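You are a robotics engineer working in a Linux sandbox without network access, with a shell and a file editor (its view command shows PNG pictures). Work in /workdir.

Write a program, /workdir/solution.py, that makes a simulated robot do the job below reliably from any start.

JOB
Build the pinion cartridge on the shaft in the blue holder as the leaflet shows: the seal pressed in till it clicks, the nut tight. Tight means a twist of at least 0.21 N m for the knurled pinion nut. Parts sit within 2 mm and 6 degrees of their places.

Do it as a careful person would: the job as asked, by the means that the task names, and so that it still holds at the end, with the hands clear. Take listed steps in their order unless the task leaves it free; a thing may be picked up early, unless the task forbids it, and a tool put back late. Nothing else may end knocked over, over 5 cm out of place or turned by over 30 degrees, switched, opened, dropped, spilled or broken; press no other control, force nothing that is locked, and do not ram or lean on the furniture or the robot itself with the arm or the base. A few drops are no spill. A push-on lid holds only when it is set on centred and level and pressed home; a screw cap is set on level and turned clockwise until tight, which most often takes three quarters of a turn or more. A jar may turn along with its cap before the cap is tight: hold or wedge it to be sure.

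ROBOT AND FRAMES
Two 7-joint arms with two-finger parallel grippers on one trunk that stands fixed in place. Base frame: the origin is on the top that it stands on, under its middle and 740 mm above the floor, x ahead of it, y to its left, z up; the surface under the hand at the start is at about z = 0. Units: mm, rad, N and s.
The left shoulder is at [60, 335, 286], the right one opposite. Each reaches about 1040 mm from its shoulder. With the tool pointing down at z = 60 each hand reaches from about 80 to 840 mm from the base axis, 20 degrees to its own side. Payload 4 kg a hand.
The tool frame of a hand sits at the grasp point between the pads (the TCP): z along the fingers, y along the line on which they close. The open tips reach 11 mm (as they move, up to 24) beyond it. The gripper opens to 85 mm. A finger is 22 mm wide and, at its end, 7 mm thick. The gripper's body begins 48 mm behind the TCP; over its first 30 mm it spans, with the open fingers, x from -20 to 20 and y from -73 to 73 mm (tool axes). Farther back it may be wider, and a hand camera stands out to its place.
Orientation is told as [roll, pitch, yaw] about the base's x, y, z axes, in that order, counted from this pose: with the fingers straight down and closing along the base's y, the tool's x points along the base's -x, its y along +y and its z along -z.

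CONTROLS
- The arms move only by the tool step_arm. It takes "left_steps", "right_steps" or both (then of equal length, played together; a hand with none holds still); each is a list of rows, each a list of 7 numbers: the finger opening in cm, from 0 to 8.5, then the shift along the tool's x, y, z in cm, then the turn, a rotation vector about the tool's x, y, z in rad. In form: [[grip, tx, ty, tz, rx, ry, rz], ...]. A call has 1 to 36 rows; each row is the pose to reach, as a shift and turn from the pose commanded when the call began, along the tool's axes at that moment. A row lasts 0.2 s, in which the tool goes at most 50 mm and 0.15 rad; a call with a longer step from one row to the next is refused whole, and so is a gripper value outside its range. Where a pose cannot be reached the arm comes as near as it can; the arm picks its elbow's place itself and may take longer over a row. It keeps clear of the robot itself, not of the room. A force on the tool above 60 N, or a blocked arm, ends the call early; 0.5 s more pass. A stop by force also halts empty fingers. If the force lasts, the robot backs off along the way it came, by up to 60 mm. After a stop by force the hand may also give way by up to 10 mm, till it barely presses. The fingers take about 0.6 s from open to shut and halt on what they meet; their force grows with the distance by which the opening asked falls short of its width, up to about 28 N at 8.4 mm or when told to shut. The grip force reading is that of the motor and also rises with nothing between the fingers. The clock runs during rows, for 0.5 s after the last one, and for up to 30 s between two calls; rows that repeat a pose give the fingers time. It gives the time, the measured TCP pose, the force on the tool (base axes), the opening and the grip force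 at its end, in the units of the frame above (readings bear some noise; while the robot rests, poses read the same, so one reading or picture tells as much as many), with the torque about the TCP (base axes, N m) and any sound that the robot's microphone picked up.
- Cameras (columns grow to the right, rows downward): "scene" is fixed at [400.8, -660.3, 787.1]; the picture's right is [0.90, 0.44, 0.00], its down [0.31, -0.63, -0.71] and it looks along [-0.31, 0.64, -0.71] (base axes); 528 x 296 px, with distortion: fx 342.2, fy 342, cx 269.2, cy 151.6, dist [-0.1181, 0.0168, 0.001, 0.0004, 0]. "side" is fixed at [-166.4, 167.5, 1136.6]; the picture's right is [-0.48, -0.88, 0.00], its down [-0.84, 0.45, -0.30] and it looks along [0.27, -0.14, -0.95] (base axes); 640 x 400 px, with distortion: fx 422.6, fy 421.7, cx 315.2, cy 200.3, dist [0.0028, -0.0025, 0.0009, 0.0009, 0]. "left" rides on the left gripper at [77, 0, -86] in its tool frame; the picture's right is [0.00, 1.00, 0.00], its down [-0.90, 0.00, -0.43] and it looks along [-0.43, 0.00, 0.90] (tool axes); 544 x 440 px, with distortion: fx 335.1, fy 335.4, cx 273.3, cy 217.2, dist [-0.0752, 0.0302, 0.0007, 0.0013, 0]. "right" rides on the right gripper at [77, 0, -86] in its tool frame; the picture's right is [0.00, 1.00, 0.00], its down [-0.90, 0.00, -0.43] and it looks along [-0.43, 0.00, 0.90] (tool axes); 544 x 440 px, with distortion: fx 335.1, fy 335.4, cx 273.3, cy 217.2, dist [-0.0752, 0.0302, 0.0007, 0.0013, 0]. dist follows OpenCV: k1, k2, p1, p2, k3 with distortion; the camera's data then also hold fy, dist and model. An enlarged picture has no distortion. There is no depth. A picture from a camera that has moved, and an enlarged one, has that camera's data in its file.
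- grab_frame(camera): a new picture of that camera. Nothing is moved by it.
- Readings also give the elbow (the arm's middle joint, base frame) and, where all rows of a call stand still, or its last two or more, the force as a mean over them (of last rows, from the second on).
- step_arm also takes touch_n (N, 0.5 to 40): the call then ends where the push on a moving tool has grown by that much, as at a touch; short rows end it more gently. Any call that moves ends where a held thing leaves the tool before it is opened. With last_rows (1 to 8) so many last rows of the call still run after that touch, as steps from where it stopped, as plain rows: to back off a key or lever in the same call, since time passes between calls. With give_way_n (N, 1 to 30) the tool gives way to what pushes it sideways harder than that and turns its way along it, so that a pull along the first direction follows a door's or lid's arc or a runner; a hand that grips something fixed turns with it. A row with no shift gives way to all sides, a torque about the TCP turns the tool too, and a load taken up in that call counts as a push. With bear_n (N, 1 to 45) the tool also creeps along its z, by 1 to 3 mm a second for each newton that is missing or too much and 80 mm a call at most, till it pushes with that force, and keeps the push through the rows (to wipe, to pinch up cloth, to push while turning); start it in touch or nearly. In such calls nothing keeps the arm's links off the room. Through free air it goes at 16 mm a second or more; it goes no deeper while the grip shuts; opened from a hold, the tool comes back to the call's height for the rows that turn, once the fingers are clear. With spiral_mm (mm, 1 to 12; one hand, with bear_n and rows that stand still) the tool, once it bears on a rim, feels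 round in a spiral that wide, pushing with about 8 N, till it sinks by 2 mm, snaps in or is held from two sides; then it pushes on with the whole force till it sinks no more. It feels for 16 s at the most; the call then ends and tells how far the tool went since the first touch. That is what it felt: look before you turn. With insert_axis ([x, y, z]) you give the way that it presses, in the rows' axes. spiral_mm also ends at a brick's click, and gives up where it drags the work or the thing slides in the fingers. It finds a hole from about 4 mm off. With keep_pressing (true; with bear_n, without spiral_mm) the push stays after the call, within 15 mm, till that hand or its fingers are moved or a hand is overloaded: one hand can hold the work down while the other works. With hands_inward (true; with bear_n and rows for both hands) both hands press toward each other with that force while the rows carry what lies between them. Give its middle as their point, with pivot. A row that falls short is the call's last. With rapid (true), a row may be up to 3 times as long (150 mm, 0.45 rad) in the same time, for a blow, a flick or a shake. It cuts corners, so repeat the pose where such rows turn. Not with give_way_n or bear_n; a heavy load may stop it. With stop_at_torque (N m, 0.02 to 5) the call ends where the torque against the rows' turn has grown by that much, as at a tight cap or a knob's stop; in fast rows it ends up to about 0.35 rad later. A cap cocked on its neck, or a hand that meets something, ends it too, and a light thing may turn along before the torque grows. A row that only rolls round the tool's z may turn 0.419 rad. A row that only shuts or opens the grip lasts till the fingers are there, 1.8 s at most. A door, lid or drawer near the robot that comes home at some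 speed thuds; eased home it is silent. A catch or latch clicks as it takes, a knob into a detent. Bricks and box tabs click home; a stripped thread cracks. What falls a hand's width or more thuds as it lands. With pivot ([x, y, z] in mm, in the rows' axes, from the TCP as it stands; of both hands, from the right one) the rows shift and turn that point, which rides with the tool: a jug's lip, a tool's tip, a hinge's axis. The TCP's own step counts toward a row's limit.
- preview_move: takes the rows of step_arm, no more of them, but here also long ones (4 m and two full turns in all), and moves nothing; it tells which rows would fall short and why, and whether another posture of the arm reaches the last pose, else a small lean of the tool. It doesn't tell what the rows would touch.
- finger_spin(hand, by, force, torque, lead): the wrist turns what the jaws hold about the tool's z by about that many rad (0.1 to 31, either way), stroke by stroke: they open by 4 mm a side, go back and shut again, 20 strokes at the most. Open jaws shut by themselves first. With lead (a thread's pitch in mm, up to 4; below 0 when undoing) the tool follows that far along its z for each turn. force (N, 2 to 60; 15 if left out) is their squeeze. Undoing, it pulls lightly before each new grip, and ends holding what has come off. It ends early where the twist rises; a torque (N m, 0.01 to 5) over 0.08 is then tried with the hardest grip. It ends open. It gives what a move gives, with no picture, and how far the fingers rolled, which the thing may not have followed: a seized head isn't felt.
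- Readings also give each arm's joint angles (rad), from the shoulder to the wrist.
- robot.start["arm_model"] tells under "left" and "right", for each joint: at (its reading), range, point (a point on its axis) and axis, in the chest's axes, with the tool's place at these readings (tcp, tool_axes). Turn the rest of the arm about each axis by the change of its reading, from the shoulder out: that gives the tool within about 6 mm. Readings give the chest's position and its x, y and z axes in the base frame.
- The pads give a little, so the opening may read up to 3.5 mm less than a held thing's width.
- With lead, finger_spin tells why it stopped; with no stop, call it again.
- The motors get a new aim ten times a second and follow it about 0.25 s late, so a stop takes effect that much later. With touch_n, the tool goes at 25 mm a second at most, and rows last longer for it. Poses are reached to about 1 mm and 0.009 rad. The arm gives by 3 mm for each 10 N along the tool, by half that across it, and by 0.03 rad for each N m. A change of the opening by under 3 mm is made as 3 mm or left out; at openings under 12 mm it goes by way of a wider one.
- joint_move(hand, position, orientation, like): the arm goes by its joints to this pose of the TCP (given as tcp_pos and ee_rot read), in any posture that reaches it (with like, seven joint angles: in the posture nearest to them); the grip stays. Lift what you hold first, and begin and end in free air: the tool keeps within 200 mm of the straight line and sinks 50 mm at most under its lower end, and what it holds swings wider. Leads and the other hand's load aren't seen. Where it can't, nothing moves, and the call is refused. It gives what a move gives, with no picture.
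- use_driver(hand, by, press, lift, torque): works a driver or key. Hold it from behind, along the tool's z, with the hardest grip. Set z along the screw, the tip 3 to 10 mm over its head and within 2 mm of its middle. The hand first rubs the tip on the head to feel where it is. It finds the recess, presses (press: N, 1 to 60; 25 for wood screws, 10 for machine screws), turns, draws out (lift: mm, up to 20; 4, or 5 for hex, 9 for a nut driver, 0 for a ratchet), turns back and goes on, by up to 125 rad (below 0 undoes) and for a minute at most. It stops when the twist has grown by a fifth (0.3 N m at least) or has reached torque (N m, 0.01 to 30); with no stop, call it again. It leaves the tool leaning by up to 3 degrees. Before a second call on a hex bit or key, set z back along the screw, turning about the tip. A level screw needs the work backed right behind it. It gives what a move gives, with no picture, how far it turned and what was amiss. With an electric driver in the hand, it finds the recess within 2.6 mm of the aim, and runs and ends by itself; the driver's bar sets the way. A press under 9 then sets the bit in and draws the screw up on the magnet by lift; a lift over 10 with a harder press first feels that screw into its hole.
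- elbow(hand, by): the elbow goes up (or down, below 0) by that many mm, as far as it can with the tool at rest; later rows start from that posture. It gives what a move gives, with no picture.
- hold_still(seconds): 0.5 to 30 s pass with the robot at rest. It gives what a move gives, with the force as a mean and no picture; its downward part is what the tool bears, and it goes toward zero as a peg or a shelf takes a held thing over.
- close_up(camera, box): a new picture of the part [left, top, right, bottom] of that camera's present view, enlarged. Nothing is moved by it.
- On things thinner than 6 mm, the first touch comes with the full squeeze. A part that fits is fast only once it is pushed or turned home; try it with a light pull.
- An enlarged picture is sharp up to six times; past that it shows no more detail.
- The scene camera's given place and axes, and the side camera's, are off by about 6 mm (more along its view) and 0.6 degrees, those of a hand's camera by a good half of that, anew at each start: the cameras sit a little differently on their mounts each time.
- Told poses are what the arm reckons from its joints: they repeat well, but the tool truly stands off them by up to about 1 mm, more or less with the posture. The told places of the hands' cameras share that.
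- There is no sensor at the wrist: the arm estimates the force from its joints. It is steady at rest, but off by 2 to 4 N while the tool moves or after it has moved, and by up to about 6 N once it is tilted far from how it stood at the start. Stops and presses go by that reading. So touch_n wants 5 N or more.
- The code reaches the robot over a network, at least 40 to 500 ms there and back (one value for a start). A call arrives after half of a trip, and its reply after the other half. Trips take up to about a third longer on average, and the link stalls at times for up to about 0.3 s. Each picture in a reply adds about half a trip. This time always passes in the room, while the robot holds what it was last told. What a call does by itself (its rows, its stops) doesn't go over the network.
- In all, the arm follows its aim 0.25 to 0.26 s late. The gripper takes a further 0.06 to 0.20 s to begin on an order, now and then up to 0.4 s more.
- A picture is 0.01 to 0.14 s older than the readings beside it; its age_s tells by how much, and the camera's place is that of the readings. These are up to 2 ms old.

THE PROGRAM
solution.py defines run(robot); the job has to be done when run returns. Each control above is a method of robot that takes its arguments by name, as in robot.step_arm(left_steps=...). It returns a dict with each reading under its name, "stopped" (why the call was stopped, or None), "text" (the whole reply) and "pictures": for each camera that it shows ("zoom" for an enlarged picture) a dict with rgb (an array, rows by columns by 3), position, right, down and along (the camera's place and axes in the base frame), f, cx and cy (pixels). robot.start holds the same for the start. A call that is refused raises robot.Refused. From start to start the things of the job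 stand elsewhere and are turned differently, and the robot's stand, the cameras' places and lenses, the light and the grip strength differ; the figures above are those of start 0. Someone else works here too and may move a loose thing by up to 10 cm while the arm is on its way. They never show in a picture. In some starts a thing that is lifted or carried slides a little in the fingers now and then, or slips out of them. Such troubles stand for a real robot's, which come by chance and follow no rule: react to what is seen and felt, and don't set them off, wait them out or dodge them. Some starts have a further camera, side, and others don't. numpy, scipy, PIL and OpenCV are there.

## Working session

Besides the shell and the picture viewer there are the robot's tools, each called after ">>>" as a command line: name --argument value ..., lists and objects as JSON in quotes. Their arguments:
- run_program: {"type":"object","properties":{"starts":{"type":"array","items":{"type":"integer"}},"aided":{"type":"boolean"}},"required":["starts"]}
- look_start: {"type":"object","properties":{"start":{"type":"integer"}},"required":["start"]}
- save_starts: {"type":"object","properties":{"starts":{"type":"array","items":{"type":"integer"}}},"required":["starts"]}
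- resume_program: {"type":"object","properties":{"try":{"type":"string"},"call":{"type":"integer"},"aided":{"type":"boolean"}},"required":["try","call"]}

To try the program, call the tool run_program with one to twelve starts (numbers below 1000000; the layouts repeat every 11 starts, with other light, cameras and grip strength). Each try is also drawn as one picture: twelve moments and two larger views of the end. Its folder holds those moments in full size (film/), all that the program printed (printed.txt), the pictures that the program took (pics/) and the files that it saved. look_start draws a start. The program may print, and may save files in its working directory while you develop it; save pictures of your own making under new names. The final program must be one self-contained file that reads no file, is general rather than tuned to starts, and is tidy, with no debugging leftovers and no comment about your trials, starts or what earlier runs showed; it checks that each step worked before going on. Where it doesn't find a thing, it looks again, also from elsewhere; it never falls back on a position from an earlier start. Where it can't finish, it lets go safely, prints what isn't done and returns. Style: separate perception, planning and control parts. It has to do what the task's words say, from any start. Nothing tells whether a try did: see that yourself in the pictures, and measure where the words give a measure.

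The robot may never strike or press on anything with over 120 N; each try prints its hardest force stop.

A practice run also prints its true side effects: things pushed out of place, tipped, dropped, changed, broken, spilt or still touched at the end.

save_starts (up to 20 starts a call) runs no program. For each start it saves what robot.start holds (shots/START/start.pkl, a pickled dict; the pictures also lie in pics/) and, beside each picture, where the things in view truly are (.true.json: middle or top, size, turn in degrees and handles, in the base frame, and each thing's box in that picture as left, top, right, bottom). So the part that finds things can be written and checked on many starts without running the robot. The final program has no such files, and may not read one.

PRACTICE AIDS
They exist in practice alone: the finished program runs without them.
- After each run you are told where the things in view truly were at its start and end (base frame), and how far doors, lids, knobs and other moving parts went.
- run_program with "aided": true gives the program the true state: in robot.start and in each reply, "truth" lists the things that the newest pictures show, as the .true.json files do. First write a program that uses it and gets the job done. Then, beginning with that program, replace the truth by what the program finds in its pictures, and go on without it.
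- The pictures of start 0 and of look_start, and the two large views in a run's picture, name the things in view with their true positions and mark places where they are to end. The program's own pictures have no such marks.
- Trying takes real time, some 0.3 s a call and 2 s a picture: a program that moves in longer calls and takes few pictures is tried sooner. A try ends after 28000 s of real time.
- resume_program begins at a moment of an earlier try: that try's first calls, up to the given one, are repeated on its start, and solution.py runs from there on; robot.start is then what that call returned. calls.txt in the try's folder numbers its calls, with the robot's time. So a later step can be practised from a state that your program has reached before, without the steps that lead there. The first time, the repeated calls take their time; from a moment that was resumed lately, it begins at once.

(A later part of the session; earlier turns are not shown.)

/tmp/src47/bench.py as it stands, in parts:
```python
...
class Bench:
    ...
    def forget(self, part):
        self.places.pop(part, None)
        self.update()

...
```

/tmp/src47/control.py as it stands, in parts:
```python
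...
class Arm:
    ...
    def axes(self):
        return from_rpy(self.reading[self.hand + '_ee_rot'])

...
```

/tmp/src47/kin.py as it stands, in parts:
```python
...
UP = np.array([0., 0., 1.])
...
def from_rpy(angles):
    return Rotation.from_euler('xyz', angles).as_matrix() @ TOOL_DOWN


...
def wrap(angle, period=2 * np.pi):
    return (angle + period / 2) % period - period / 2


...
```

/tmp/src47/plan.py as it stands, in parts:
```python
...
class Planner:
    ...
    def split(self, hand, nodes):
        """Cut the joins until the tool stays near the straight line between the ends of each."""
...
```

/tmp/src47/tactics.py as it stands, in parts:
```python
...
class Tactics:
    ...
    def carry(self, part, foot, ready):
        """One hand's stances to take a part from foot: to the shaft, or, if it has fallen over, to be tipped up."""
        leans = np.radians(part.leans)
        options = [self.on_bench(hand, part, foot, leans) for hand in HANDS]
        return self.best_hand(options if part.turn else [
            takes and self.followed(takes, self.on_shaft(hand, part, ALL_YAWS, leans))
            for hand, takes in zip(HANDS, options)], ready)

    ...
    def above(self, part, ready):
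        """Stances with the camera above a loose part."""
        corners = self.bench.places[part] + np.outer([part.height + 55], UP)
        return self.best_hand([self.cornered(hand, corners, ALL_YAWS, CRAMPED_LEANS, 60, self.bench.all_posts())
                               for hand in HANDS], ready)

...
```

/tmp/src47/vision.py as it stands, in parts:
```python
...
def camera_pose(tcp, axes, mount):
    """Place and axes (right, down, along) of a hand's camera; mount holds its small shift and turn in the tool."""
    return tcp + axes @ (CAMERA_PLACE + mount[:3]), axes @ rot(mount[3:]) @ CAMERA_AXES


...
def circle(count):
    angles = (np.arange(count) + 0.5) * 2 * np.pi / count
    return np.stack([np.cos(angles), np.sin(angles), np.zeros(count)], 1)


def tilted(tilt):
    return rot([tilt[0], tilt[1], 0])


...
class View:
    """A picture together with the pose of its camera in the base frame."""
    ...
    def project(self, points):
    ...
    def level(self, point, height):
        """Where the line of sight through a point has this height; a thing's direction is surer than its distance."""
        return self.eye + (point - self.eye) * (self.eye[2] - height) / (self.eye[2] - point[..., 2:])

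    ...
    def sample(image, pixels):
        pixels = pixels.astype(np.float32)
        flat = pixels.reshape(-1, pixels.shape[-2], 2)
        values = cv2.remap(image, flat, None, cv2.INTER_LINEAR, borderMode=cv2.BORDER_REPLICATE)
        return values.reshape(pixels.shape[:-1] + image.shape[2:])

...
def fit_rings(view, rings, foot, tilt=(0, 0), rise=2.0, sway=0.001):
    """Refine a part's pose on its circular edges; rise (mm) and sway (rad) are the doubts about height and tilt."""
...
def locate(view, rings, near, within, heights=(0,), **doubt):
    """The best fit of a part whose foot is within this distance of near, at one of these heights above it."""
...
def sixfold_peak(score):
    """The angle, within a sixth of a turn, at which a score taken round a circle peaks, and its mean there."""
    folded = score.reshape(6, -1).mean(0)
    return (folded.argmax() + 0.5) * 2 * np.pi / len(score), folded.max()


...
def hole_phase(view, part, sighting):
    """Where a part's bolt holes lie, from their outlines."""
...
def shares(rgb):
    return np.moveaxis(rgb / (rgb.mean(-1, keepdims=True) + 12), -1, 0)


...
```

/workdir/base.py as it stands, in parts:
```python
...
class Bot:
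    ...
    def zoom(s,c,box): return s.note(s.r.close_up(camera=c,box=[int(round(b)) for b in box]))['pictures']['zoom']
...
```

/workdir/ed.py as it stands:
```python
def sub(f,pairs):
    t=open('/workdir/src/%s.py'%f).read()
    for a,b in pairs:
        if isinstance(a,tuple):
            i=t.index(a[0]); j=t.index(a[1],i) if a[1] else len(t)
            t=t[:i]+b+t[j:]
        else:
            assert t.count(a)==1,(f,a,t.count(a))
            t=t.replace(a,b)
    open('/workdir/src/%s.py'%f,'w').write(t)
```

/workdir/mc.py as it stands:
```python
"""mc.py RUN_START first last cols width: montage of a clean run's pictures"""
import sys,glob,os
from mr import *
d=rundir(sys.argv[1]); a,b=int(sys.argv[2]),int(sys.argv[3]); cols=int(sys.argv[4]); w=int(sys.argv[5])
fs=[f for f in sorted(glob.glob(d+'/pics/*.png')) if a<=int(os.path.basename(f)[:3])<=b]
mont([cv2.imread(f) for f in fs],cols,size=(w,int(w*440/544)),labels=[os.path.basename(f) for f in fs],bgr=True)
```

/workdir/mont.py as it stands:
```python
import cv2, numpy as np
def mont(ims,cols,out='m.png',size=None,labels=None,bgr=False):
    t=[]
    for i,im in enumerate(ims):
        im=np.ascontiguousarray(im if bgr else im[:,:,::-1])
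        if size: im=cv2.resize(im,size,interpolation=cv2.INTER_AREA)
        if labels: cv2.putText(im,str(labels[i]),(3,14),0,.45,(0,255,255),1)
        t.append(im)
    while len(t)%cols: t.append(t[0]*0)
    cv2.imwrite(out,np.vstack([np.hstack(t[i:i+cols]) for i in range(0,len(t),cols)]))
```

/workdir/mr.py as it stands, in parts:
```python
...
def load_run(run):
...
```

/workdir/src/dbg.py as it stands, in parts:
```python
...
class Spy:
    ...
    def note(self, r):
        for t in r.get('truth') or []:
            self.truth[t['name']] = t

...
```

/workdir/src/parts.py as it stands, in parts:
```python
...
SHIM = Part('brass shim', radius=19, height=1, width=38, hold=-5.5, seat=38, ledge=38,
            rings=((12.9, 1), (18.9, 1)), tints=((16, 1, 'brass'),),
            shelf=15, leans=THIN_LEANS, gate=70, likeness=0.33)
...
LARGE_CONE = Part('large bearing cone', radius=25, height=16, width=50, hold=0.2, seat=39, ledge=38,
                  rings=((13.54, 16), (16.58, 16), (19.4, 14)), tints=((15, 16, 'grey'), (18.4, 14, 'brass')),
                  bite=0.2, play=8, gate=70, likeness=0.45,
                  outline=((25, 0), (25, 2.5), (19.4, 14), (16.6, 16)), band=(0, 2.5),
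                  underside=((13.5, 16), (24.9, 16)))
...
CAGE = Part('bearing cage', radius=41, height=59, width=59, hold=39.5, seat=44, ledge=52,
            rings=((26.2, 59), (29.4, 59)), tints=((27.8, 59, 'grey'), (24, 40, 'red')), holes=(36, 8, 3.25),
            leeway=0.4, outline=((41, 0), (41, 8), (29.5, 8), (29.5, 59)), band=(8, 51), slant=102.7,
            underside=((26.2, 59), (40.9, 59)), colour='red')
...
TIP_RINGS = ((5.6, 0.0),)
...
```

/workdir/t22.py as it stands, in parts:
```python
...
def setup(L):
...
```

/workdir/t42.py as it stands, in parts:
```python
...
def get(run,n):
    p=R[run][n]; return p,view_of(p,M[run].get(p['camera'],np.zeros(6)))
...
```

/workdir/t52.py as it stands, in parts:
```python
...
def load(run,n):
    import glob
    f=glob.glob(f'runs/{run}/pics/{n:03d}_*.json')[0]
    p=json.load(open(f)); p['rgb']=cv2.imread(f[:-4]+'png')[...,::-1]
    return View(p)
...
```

View /workdir/m.png

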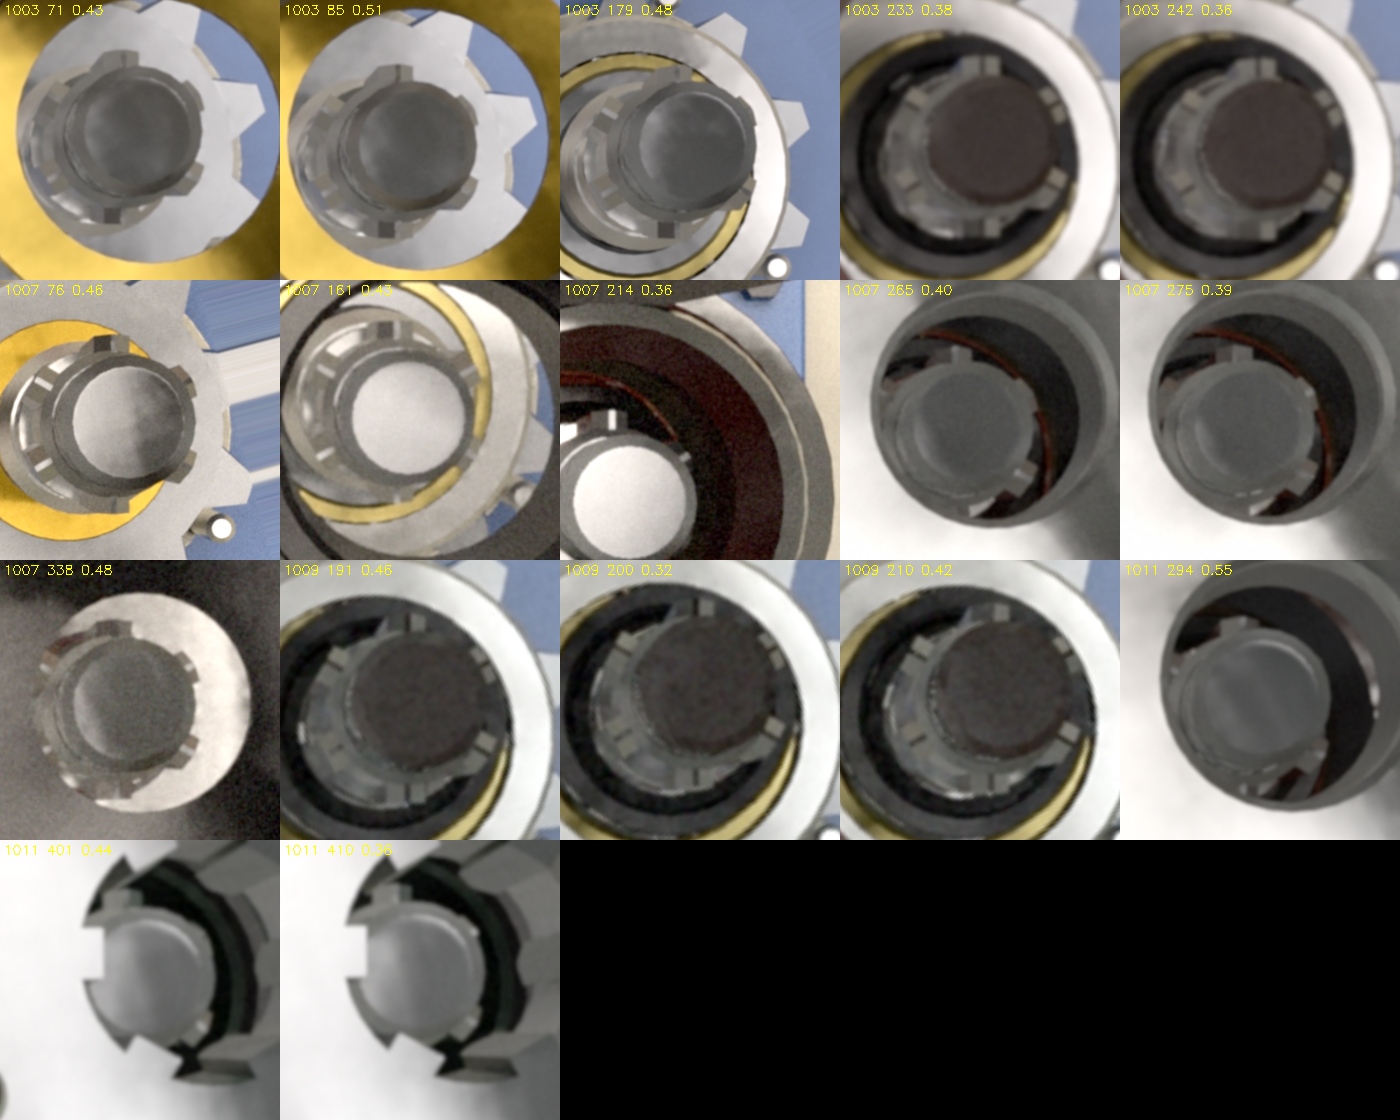

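```bash
cd /workdir && cat mr.py | head -30; cat > t53.py <<'E'
import sys,json,cv2,numpy as np,glob,os,pickle
sys.path.insert(0,'src')
from vision import *
from t52 import load
T={1003:(120,-20),1007:(120,30),1009:(120,30),1011:(170,-20),1001:(180,-30),1008:(170,-20),1012:(180,-30)}
from multiprocessing import Pool
def one(a):
    run,n,xy=a
    v=load(run,n); tip=np.array([*xy,132.])
    if np.hypot(*(v.eye-tip)[:2])>30 or v.eye[2]>345 or v.eye[2]<255 or n<60: return None
    t=locate(v,TIP_RINGS,tip,8,rise=0.3)
    if t.match<0.9: return None
    out=[]
    for r in np.arange(6.4,7.4,0.1):
        f=fit_rings(v,((5.6,0),(r,5.6-r)),t.foot,rise=0.3); out.append(f.ring_match[1])
    return out
if __name__=='__main__':
    jobs=[(f'047_start{s}',int(os.path.basename(f)[:3]),xy) for s,xy in T.items() for f in sorted(glob.glob(f'runs/047_start{s}/pics/*zoom.json'))]
    R=[r for r in Pool(4).map(one,jobs) if r]
    print(len(R),np.arange(6.4,7.4,0.1),np.mean(R,0).round(2))
E
nproc; python3 t53.py
```

```text
import re,sys,glob,pickle,os
from mont import *
def rundir(run):
    a,_,b=str(run).partition('_')
    return glob.glob('runs/%03d_start%s'%(int(a),b or '*'))[0]
def load_run(run):
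    run=rundir(run)
    out={}
    num=lambda f:int(re.search(r'\d+',os.path.basename(f)).group())
    pics=sorted([g for g in glob.glob(run+'/pics/*.png') if num(g)>0],key=num); vs=sorted(glob.glob(run+'/v*.pkl'),key=num)
    for f,g in zip(vs[::-1],pics[::-1]):
        p=pickle.load(open(f,'rb')); p['rgb']=cv2.imread(g)[:,:,::-1].copy(); out[num(f)]=p
    out=dict(sorted(out.items()))
    return out
if __name__=='__main__':
    o=load_run(sys.argv[1]); pat=sys.argv[2] if len(sys.argv)>2 else ''
    import re
    o={n:p for n,p in o.items() if re.search(pat,'%d %s'%(n,p['tag']))}
    cols=int(sys.argv[3]) if len(sys.argv)>3 else 4; w=int(sys.argv[4]) if len(sys.argv)>4 else 408
    mont([p['rgb'] for p in o.values()],cols,size=(w,int(w*440/544)),labels=['%d %s'%(n,p['tag']) for n,p in o.items()])
2
197 [6.4 6.5 6.6 6.7 6.8 6.9 7.  7.1 7.2 7.3] [0.18 0.31 0.44 0.55 0.62 0.66 0.67 0.65 0.6  0.53]
```

```bash
cd /workdir && cat > t54.py <<'E'
import sys,json,cv2,numpy as np,glob,os,pickle
sys.path.insert(0,'src')
from vision import *
from mr import load_run
from multiprocessing import Pool
R2=((5.6,0),(6.95,-1.35))
def one(s):
    o=load_run(f'46_{s}'); ck=pickle.load(open(sorted(glob.glob(f'runs/046_start{s}/ck_*.pk'),key=os.path.getmtime)[-1],'rb'))
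    out=[]
    for n,p in o.items():
        if not p['tag'].startswith(('sight_held','inspect')): continue
        h=p['camera']; r=p['reading']
        if h not in ck['mounts']: continue
        v=View(p,camera_pose(np.array(r[h+'_tcp_pos']),from_rpy(r[h+'_ee_rot']),ck['mounts'][h]))
        if r[h+'_tcp_pos'][2]<140 and p['tag'].startswith('sight'): continue
        a=locate(v,TIP_RINGS,ck['tip'],3,rise=0.3); b=locate(v,R2,ck['tip'],3,rise=0.3)
        out.append((s,n,p['tag'],a.match,b.match,*b.ring_match,*(a.foot-ck['tip'])[:2],*(b.foot-ck['tip'])[:2]))
    return out
if __name__=='__main__':
    R=sum(Pool(2).map(one,range(144,156)),[])
    pickle.dump(R,open('t54.pk','wb'))
    A=np.array([r[3:] for r in R])
    good=A[:,0]>0.85
    d=A[:,6:8]-A[:,4:6]
    print(len(A),good.sum(),'diff on bright',np.percentile(np.hypot(*d[good].T),[50,90,99,100]).round(2),'match2',np.percentile(A[good,1],[0,1,10,50]).round(2))
    for r in R:
        if r[3]<0.6 or r[4]<0.55: print(r[:3],np.round(r[3:],2))
E
python3 t54.py
```

```text
496 392 diff on bright [0.01 0.03 0.06 0.08] match2 [0.62 0.67 0.74 0.83]
(144, 419, 'sight_held washer') [ 0.6   0.79  0.8   0.78  1.31  0.02  0.   -0.08]
(145, 62, 'sight_held brass shim') [0.5  0.64 0.53 0.74 1.41 1.57 0.44 0.95]
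(145, 71, 'inspect brass shim') [0.49 0.73 0.7  0.77 1.48 0.64 0.27 0.65]
(145, 88, 'sight_held large bearing cone') [0.44 0.56 0.48 0.63 1.35 0.14 0.27 0.51]
(145, 91, 'sight_held large bearing cone') [0.42 0.58 0.53 0.62 1.13 0.26 0.1  0.78]
(145, 94, 'sight_held large bearing cone') [ 0.47  0.57  0.57  0.57  1.21 -0.05  0.07  0.47]
(145, 97, 'sight_held large bearing cone') [0.5  0.56 0.57 0.55 1.37 0.03 0.14 0.46]
(145, 106, 'inspect large bearing cone') [0.51 0.45 0.48 0.42 1.22 0.13 1.09 1.62]
(145, 124, 'sight_held large bearing cup') [0.4  0.34 0.27 0.41 1.18 0.01 0.38 0.48]
(145, 127, 'sight_held large bearing cup') [ 0.42  0.34  0.18  0.5   1.12 -0.09  0.46  0.47]
(145, 130, 'sight_held large bearing cup') [ 0.45  0.28  0.13  0.42  1.09 -0.23  0.57  0.09]
(145, 133, 'sight_held large bearing cup') [0.44 0.3  0.17 0.43 1.25 0.13 0.59 0.43]
(145, 140, 'inspect large bearing cup') [0.55 0.48 0.54 0.42 1.05 1.13 1.15 1.19]
(145, 182, 'sight_held bearing cage') [ 0.32  0.45  0.34  0.57 -1.76  0.19 -0.14  0.57]
(145, 185, 'sight_held bearing cage') [ 0.54  0.58  0.51  0.65 -0.21  0.48 -0.07  0.42]
(146, 105, 'sight_held large bearing cone') [ 0.5   0.71  0.73  0.69  0.68 -0.08 -0.34 -0.09]
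(146, 108, 'sight_held large bearing cone') [0.52 0.75 0.79 0.72 0.77 0.81 0.06 0.01]
(146, 111, 'sight_held large bearing cone') [ 0.47  0.63  0.69  0.56  1.02  0.38 -0.01 -0.11]
(151, 94, 'sight_held large bearing cone') [ 0.6   0.6   0.6   0.6   0.02 -0.28  0.02 -0.27]
(151, 100, 'sight_held large bearing cone') [ 0.57  0.63  0.59  0.66  0.16 -0.4   0.17 -0.37]
(152, 56, 'sight_held brass shim') [ 0.49  0.73  0.64  0.83  1.6  -0.43  0.46  0.  ]
(152, 59, 'sight_held brass shim') [ 0.49  0.77  0.64  0.89 -2.42  1.04  0.22  0.2 ]
(152, 62, 'sight_held brass shim') [ 0.45  0.75  0.63  0.87  1.56 -0.28  0.4   0.05]
(152, 65, 'sight_held brass shim') [ 0.48  0.73  0.61  0.85 -2.28  1.17  0.46  0.19]
(152, 334, 'sight_held small bearing cone') [0.46 0.54 0.49 0.6  1.16 0.8  0.07 0.01]
(152, 337, 'sight_held small bearing cone') [ 0.46  0.59  0.53  0.65  1.33 -0.52  0.12  0.15]
(152, 381, 'inspect oil slinger') [ 0.49  0.79  0.75  0.83  1.01 -0.6   0.06  0.03]
(153, 313, 'sight_held small bearing cone') [ 0.47  0.58  0.52  0.63 -0.17  0.45 -0.21  0.28]
```

```bash
cd /workdir && python3 - <<'E'
from ed import sub
sub('parts',[("TIP_RINGS = ((5.6, 0.0),)","TIP_RINGS = ((5.6, 0.0), (6.95, -1.35))     # both edges of the chamfer; in shadow only the outer one shows")])
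sub('scout',[("seen = locate(view, TIP_RINGS, tip,","seen = locate(view, TIP_RINGS[:1], tip,")])
sub('job',[("if centred and tip.match > 0.45 and held.foot[2] < height + 6:","if centred and (tip.match > 0.55 or count > 1) and held.foot[2] < height + 6:")])
E
cat > t55.py <<'E'
import sys,json,cv2,numpy as np,glob,os,pickle
sys.path.insert(0,'src')
from vision import *
from t52 import load
from mont import mont
ims=[];labs=[]
for run,ns,xy in (('047_start1003',(213,217,257,262),(-5,-131)),('047_start1009',(177,182,222,227),None)):
    for n in ns:
        try: v=load(run,n)
        except Exception as e: print(run,n,'none'); continue
        ray=v.axes@np.array([(v.rgb.shape[1]/2-v.lens['cx'])/v.lens['f'],(v.rgb.shape[0]/2-v.lens['cy'])/v.lens['f'],1])
        near=v.level(v.eye+ray,59)*[1,1,0]
        s=locate(v,CAGE.rings,near,14,rise=5)
        ph=hole_phase(v,CAGE,s)
        print(run,n,s.foot.round(1),round(s.match,2),np.degrees(ph[0]).round(1),round(ph[1],2), v.eye)
        im=np.clip(v.tone*170,0,255).astype(np.uint8).copy()
        for k in range(6):
            a=ph[0]+k*np.pi/3
            for p in v.project(s.foot+[36*np.cos(a),36*np.sin(a),8]+3.25*circle(12)): cv2.circle(im,tuple(int(x) for x in p),1,(0,255,0),-1)
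        ims.append(im);labs.append(f'{run} {n}')
mont(ims,4,size=(408,330),labels=labs)
E
ls runs/047_start1009/pics | grep png | sed -n '48,68p' | tr '\n' ' '; python3 t55.py
```

```text
182_zoom.png 191_zoom.png 194_zoom.png 197_zoom.png 200_zoom.png 204_zoom.png 207_zoom.png 210_zoom.png 222_zoom.png 226_zoom.png 235_zoom.png 238_zoom.png 242_zoom.png 245_zoom.png 250_zoom.png 257_zoom.png 261_zoom.png 270_zoom.png 273_zoom.png 276_zoom.png 281_zoom.png 047_start1003 213 [  -3.1 -128.8   -2.4] 0.43 39.8 0.33 [ -19.2 -122.6  238.1]
047_start1003 217 [  -3.1 -127.4    1.3] 0.43 16.7 0.25 [ -22.6 -124.   173. ]
047_start1003 257 [  -4.  -128.6   -0.6] 0.37 29.8 0.31 [ -23.1 -127.8  237.6]
047_start1003 262 [  -5.5 -130.7    1.5] 0.43 38.2 0.31 [ -23.4 -128.1  173.1]
047_start1009 177 [  18.8 -151.2    0.3] 0.56 46.8 0.33 [  -5.6 -145.9  237.7]
047_start1009 182 [  18.9 -151.1    0.8] 0.5 45.8 0.29 [   1.1 -144.1  173.1]
047_start1009 222 [  18.6 -150.5    0.6] 0.52 52.2 0.32 [   1.4 -141.   237.9]
047_start1009 227 none
```

View /workdir/m.png

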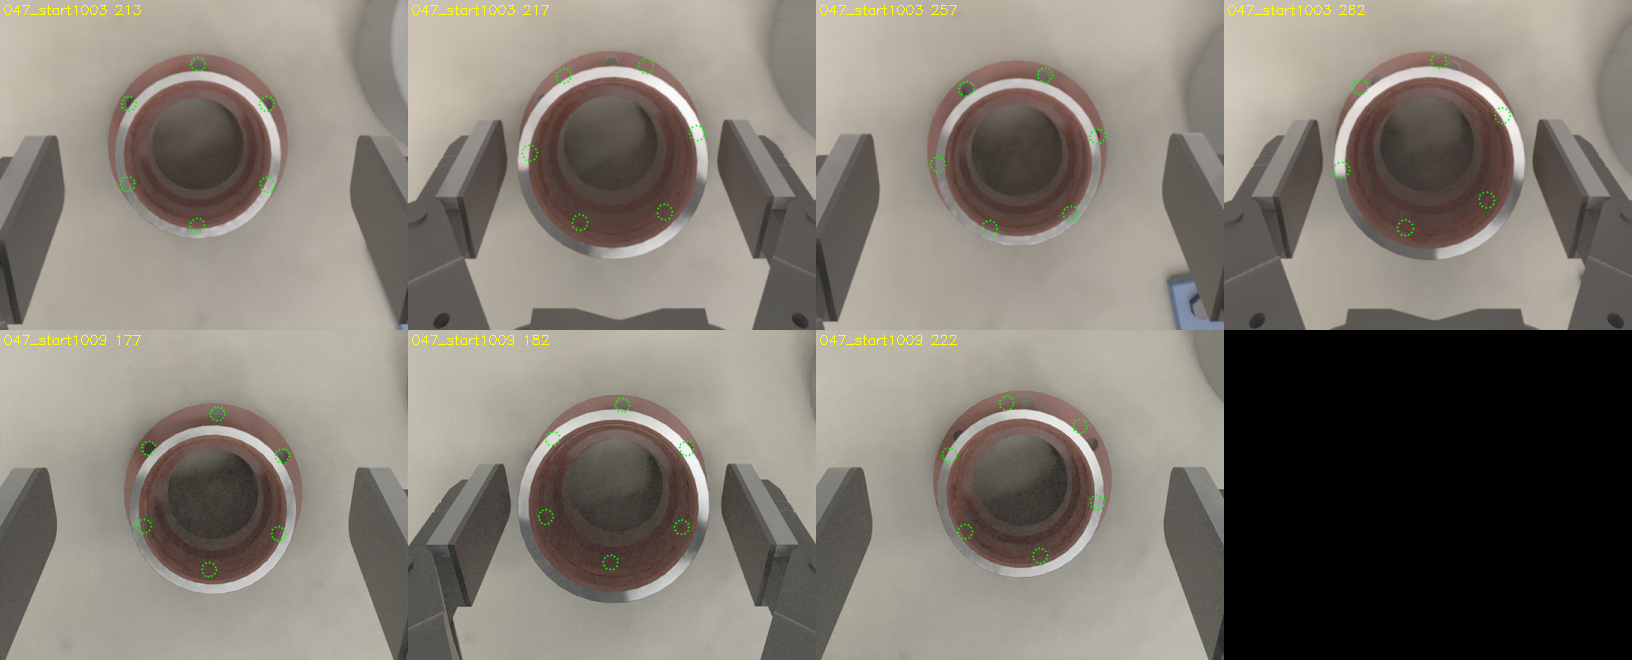

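```bash
cd /workdir && cat > t56.py <<'E'
import sys,json,cv2,numpy as np,glob,os,pickle
sys.path.insert(0,'src')
from vision import *
from mr import load_run
from multiprocessing import Pool
def hole_phase2(view, part, sighting):
    radius, height, size = part.holes
    turn, image = tilted(sighting.tilt), cv2.GaussianBlur(view.tone, (0, 0), 1.0)
    middles = radius * circle(720)[:, None] + height * UP
    inner, outer = ((middles + r * circle(24)) @ turn.T + sighting.foot for r in (size - 0.35, size + 0.35))
    step = ((view.sample(image, view.project(outer)) - view.sample(image, view.project(inner))) ** 2).mean(-1)
    if height < part.height:
        top = sighting.foot + part.height * UP
        step *= np.linalg.norm(view.level(outer, top[2]) - top, axis=-1) > part.width / 2 + 1
    return sixfold_peak((step / (step + 0.05 ** 2)).mean(1))
def one(s):
    o=load_run(s); d='runs/%03d_start%s'%(int(s.split('_')[0]),s.split('_')[1])
    ck=pickle.load(open(sorted(glob.glob(d+'/ck_*.pk'),key=os.path.getmtime)[-1],'rb'))
    out=[]
    for n,p in o.items():
        if p['tag']!='sight_loose bearing cage': continue
        h=p['camera']; r=p['reading']
        v=View(p,camera_pose(np.array(r[h+'_tcp_pos']),from_rpy(r[h+'_ee_rot']),ck['mounts'].get(h,np.zeros(6))))
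        if v.eye[2]<200: continue
        t=[t for t in p['truth'] if t['name']=='red bearing cage'][0]
        seen=locate(v,CAGE.rings,np.array([*t['centre'][:2],0.]),14,rise=5)
        a=hole_phase(v,CAGE,seen);b=hole_phase2(v,CAGE,seen)
        out.append((s,n,seen.ring_match.round(2),[round(float(np.degrees(wrap(x[0]-np.radians(t['yaw']),np.pi/3))),1) for x in (a,b)],round(b[1],2)))
    return out
if __name__=='__main__':
    for r in sum(Pool(2).map(one,[f'46_{s}' for s in range(144,156)]+[f'39_{s}' for s in (132,134,135,138,139,140,141,142,143)]),[]): print(r)
    from t52 import load
    for run,ns in (('047_start1003',(213,257)),('047_start1009',(177,222))):
      for n in ns:
        v=load(run,n)
        ray=v.axes@np.array([(v.rgb.shape[1]/2-v.lens['cx'])/v.lens['f'],(v.rgb.shape[0]/2-v.lens['cy'])/v.lens['f'],1])
        near=v.level(v.eye+ray,59)*[1,1,0]
        s=locate(v,CAGE.rings,near,14,rise=5)
        print(run,n,s.ring_match,s.foot,np.degrees(hole_phase(v,CAGE,s)[0]),np.degrees(hole_phase2(v,CAGE,s)[0]))
E
python3 t56.py
```

```text
('46_144', 188, array([0.99, 0.97], dtype=float32), [0.3, 0.3], np.float32(0.1))
('46_145', 170, array([0.99, 0.88], dtype=float32), [0.2, 0.2], np.float32(0.11))
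('46_146', 173, array([0.99, 0.98], dtype=float32), [0.2, 0.2], np.float32(0.15))
('46_147', 159, array([0.99, 0.97], dtype=float32), [0.3, 0.3], np.float32(0.2))
('46_148', 173, array([0.99, 0.95], dtype=float32), [0.7, 0.2], np.float32(0.12))
('46_149', 153, array([0.99, 0.96], dtype=float32), [-0.3, -0.3], np.float32(0.08))
('46_150', 204, array([0.99, 0.97], dtype=float32), [0.7, 0.7], np.float32(0.16))
('46_151', 170, array([0.99, 0.95], dtype=float32), [-0.2, 0.2], np.float32(0.14))
('46_152', 173, array([0.99, 0.95], dtype=float32), [0.2, 0.2], np.float32(0.15))
('46_152', 197, array([0.99, 0.91], dtype=float32), [-0.2, -0.2], np.float32(0.12))
('46_152', 220, array([0.99, 0.96], dtype=float32), [-0.3, -0.3], np.float32(0.17))
('46_152', 243, array([0.99, 0.93], dtype=float32), [0.2, 0.2], np.float32(0.16))
('46_152', 265, array([0.99, 0.94], dtype=float32), [0.2, 0.2], np.float32(0.12))
('46_153', 236, array([0.99, 0.95], dtype=float32), [0.2, 0.2], np.float32(0.14))
('46_154', 176, array([0.99, 0.93], dtype=float32), [0.3, 0.3], np.float32(0.14))
('46_155', 193, array([1.  , 0.98], dtype=float32), [-0.2, -0.2], np.float32(0.1))
('39_132', 188, array([0.99, 0.92], dtype=float32), [0.3, 0.3], np.float32(0.12))
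('39_134', 237, array([0.99, 0.92], dtype=float32), [0.2, 0.2], np.float32(0.15))
('39_135', 187, array([0.99, 0.95], dtype=float32), [0.2, 0.2], np.float32(0.1))
('39_138', 170, array([0.99, 0.98], dtype=float32), [-0.3, -0.8], np.float32(0.12))
('39_139', 196, array([0.99, 0.86], dtype=float32), [0.7, 0.7], np.float32(0.11))
('39_140', 156, array([0.99, 0.94], dtype=float32), [-0.8, -0.8], np.float32(0.14))
('39_141', 175, array([0.99, 0.88], dtype=float32), [0.2, -0.2], np.float32(0.07))
('39_141', 189, array([0.99, 0.93], dtype=float32), [-0.3, -0.3], np.float32(0.1))
('39_142', 333, array([0.99, 0.88], dtype=float32), [0.2, 0.2], np.float32(0.16))
('39_143', 191, array([0.99, 0.98], dtype=float32), [-0.2, -0.2], np.float32(0.13))
047_start1003 213 [0.37615746 0.49212995] [  -3.07141004 -128.79207501   -2.35263908] 39.75 39.24999999999999
047_start1003 257 [0.3584353  0.37318337] [  -3.97274036 -128.62653548   -0.55827858] 29.75 30.25
047_start1009 177 [0.62942404 0.4905599 ] [  18.83194073 -151.18945945    0.30160599] 46.75000000000001 46.75000000000001
047_start1009 222 [0.5911589  0.45729393] [  18.5743863  -150.45326349    0.59995727] 52.25 37.25
```

```bash
cd /workdir && cat > t57.py <<'E'
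import sys,json,cv2,numpy as np,glob,os,pickle
sys.path.insert(0,'src')
from vision import *
from t52 import load
from mont import mont
ims=[];labs=[]
for run,n in (('047_start1003',213),('047_start1009',222)):
    v=load(run,n); print(v.lens,v.eye,v.axes,v.rgb.shape)
    ray=v.axes@np.array([(v.rgb.shape[1]/2-v.lens['cx'])/v.lens['f'],(v.rgb.shape[0]/2-v.lens['cy'])/v.lens['f'],1])
    near=v.level(v.eye+ray,59)*[1,1,0]
    for hs in ((0,),(-5,0,5),(-10,),(10,)):
        s=locate(v,CAGE.rings,near,14,hs,rise=5); print(hs,s.foot,s.ring_match)
    s=locate(v,CAGE.rings,near,14,rise=5)
    im=cv2.resize(np.clip(v.tone*170,0,255).astype(np.uint8),None,fx=3,fy=3)
    for r,z in CAGE.rings:
        for p in v.project(s.foot+z*UP+r*circle(60)): cv2.circle(im,tuple(int(3*x+1.5) for x in p),1,(0,255,0),-1)
    ims.append(im[200:1100,400:1300]);labs.append(f'{run} {n}')
mont(ims,2,size=(700,700),labels=labs)
E
python3 t57.py
```

```text
{'f': 685.8, 'fy': None, 'cx': 263.7, 'cy': 88.3, 'dist': None} [ -19.2 -122.6  238.1] [[ 0.3419  0.9369 -0.0729]
 [ 0.9397 -0.3411  0.0252]
 [-0.0013 -0.0771 -0.997 ]] (442, 544, 3)
(0,) [  -3.07141004 -128.79207501   -2.35263908] [0.37615746 0.49212995]
(-5, 0, 5) [  -3.37150873 -128.75417763   -5.46892094] [0.9901013 0.9061714]
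(-10,) [  -3.80411917 -128.86129923   -8.64646775] [0.542946   0.44893563]
(10,) [  -7.79781132 -127.09445346    9.67562182] [0.27120808 0.7925632 ]
{'f': 654.2, 'fy': None, 'cx': 284.5, 'cy': 94.1, 'dist': None} [   1.4 -141.   237.9] [[ 3.447e-01  9.361e-01 -7.020e-02]
 [ 9.388e-01 -3.437e-01  2.540e-02]
 [-4.000e-04 -7.470e-02 -9.972e-01]] (442, 544, 3)
(0,) [  18.5743863  -150.45326349    0.59995727] [0.5911589  0.45729393]
(-5, 0, 5) [  18.56278931 -150.84372219    3.57311196] [0.99160576 0.96159047]
(-10,) [  21.42157922 -149.73635049  -10.46526782] [0.48735958 0.4274112 ]
(10,) [  19.09277627 -150.78082345   10.50332177] [0.3870908 0.3565234]
```

View /workdir/m.png

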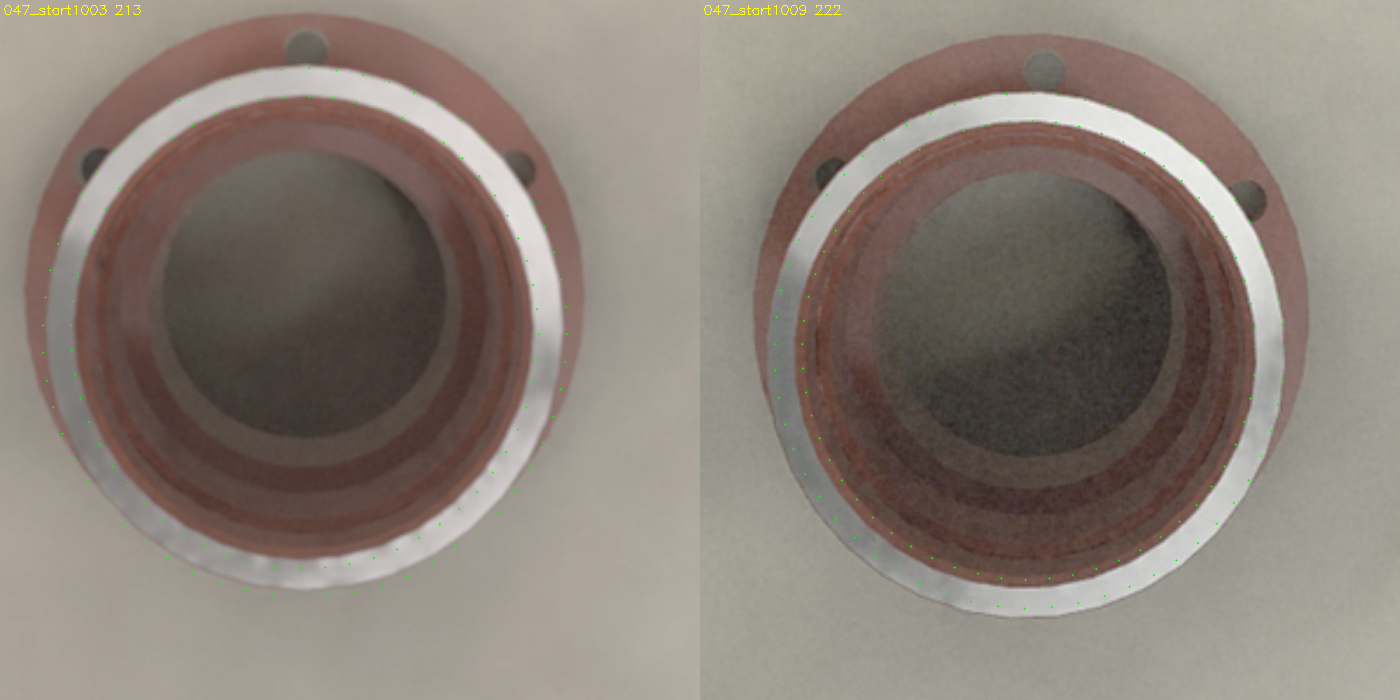

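```bash
cd /workdir && python3 - <<'E'
from ed import sub
sub('vision',[(("def hole_phase(view","def shares(rgb)"),'''def hole_phase(view, part, sighting):
    """Where a part's bolt holes lie, from those of their outlines that its body does not hide."""
    radius, height, size = part.holes
    turn, image = tilted(sighting.tilt), cv2.GaussianBlur(view.tone, (0, 0), 1.0)
    middles, top = radius * circle(720)[:, None] + height * UP, sighting.foot + part.height * UP
    inner, outer = ((middles + r * circle(24)) @ turn.T + sighting.foot for r in (size - 0.35, size + 0.35))
    hidden = (height < part.height) & (np.linalg.norm(view.level(outer, top[2]) - top, axis=-1) < part.width / 2 + 1)
    step = ~hidden * ((view.sample(image, view.project(outer)) - view.sample(image, view.project(inner))) ** 2).mean(-1)
    return sixfold_peak((step / (step + 0.05 ** 2)).mean(1))


''')])
E
sed -n '/^def hole_phase/,/^def tint_of/p' src/vision.py; cat ed.py; cat t22.py | head -50; ls shots | tr '\n' ' '
```

```text
def hole_phase(view, part, sighting):
    """Where a part's bolt holes lie, from those of their outlines that its body does not hide."""
    radius, height, size = part.holes
    turn, image = tilted(sighting.tilt), cv2.GaussianBlur(view.tone, (0, 0), 1.0)
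    middles, top = radius * circle(720)[:, None] + height * UP, sighting.foot + part.height * UP
    inner, outer = ((middles + r * circle(24)) @ turn.T + sighting.foot for r in (size - 0.35, size + 0.35))
    hidden = (height < part.height) & (np.linalg.norm(view.level(outer, top[2]) - top, axis=-1) < part.width / 2 + 1)
    step = ~hidden * ((view.sample(image, view.project(outer)) - view.sample(image, view.project(inner))) ** 2).mean(-1)
    return sixfold_peak((step / (step + 0.05 ** 2)).mean(1))


def shares(rgb):
    return np.moveaxis(rgb / (rgb.mean(-1, keepdims=True) + 12), -1, 0)


def tint_of(rgb):
def sub(f,pairs):
    t=open('/workdir/src/%s.py'%f).read()
    for a,b in pairs:
        if isinstance(a,tuple):
            i=t.index(a[0]); j=t.index(a[1],i) if a[1] else len(t)
            t=t[:i]+b+t[j:]
        else:
            assert t.count(a)==1,(f,a,t.count(a))
            t=t.replace(a,b)
    open('/workdir/src/%s.py'%f,'w').write(t)
import sys,pickle,time,json,glob; sys.path.insert(0,'src')
from tactics import *
NAMES = dict(zip(LEAFLET_ORDER, ['brass depth shim', 'large bearing cone', 'large bearing cup', 'black spacer sleeve', 'red bearing cage', 'small bearing cup', 'small bearing cone', 'black oil slinger', 'green oil seal', 'splined drive flange', 'pinion washer', 'knurled pinion nut']))
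SH={9:(170,30),0:(180,-30),1:(180,-430),2:(120,-20),3:(170,30),4:(180,-330),5:(120,30),6:(120,30),8:(120,30),7:(170,-20),10:(170,-20)}
def setup(L):
    T={}
    for s in (L,L+11,L+22):
        for f in glob.glob(f'shots/{s}/pics/*.true.json'):
            for t in json.load(open(f))['things']: T.setdefault(t['name'],t)
    pl=Planner(pickle.load(open(f'shots/{L}/start.pkl','rb'))); b=Bench(pl); t=Tactics(pl,b)
    b.note_holder(np.array(T['pinion shaft']['centre'][:2] if 'pinion shaft' in T else SH[L],float),0.)
    for p,n in NAMES.items():
        if n in T: b.note(p,np.append(T[n]['centre'][:2],p.shelf))
    b.close_survey()
    return pl,b,t
if __name__=='__main__':
  for L in range(11):
    pl,b,t=setup(L); out=[]; t0=time.time()
    for p in LEAFLET_ORDER:
        if p not in b.places: out.append('?'); continue
        st=t.carry(p,b.places[p],{'left'}); tag=''
        if not st:
            st,spot=t.relay(p,{'left'}); tag='R' if st else 'NONE'
            if st:
                s=min(t.carry(p,spot,{'left'}),key=pl.effort); tag+='(%s%d)'%(s.hand[0],round(np.degrees(s.lean)))
        if st:
            s=min(st,key=pl.effort); tag+='%s%d:%.1f'%(s.hand[0],round(np.degrees(s.lean)),s.cost)
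        out.append(tag); b.forget(p); b.fitted.append(p); b.update()
    print(L,b.tip[:2],*out,'%.0fs'%(time.time()-t0))
0 1 10 11 12 13 14 15 16 17 18 19 2 20 21 3 4 5 6 7 8 9 
```

```bash
cd /workdir && cat > t58.py <<'E'
from t22 import *
for L in range(11):
    pl,b,t=setup(L)
    T={}
    for s in (L,L+11):
        for f in glob.glob(f'shots/{s}/pics/*.true.json'):
            for x in json.load(open(f))['things']: T.setdefault(x['name'],x)
    lf=T.get('pinion leaflet'); bd=T.get('shim board')
    print(L,b.tip[:2],'strip',pl.strip,'room',pl.room.round().tolist(),'leaflet',lf and (lf['centre'],lf['size'],lf['yaw']),'board',bd and bd['centre'])
pl,b,t=setup(5)
b.forget(SHIM); b.fitted.append(SHIM)
b.note(LARGE_CONE,np.array([342.,4,0]))
print(len(t.above(LARGE_CONE,{'left'})),len(t.carry(LARGE_CONE,b.places[LARGE_CONE],{'left'})))
print({p.name:f for p,f in b.places.items()})
E
python3 t58.py; python3 mc.py 47_1006 130 220 6 272
```

```text
0 [180. -30.] strip [-37. 389.] room [[-150.0, -450.0], [510.0, 592.0]] leaflet ([514.0, -67.0, 133.0], [420.0, 193.0, 265.0], -84.0) board None
1 [ 180. -430.] strip [-66. 335.] room [[-150.0, -850.0], [558.0, 450.0]] leaflet ([506.0, -463.0, 133.0], [420.0, 193.0, 265.0], -83.0) board None
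2 [120. -20.] strip [-86. 385.] room [[-210.0, -625.0], [592.0, 450.0]] leaflet None board [233.0, -230.0, 8.0]
3 [170.  30.] strip [-61. 400.] room [[-160.0, -663.0], [637.0, 450.0]] leaflet None board [323.0, -131.0, 8.0]
4 [ 180. -330.] strip [-59. 341.] room [[-150.0, -750.0], [551.0, 450.0]] leaflet ([458.0, -408.0, 133.0], [420.0, 193.0, 265.0], -77.0) board None
5 [120.  30.] strip [-76. 340.] room [[-210.0, -577.0], [553.0, 450.0]] leaflet None board [234.0, -106.0, 8.0]
6 [120.  30.] strip [-58. 361.] room [[-210.0, -558.0], [559.0, 450.0]] leaflet None board [283.0, -196.0, 8.0]
7 [170. -20.] strip [-30. 419.] room [[-160.0, -730.0], [561.0, 450.0]] leaflet None board [345.0, -260.0, 8.0]
8 [120.  30.] strip [-56. 385.] room [[-210.0, -566.0], [570.0, 450.0]] leaflet None board [298.0, -142.0, 8.0]
9 [170.  30.] strip [-57. 364.] room [[-160.0, -601.0], [557.0, 450.0]] leaflet None board [281.0, -171.0, 8.0]
10 [170. -20.] strip [-49. 423.] room [[-160.0, -543.0], [643.0, 450.0]] leaflet None board [336.0, -211.0, 8.0]
212 0
{'large bearing cup': array([  21., -220.,    0.]), 'spacer sleeve': array([ 185., -234.,    0.]), 'bearing cage': array([  -6., -107.,    0.]), 'small bearing cup': array([164., 153.,   0.]), 'small bearing cone': array([170., 279.,   0.]), 'oil slinger': array([ 234., -106.,   15.]), 'oil seal': array([270., 138.,   0.]), 'drive flange': array([ 47., 208.,   0.]), 'washer': array([224., -49.,  15.]), 'nut': array([263., 318.,   0.]), 'large bearing cone': array([342.,   4.,   0.])}
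```

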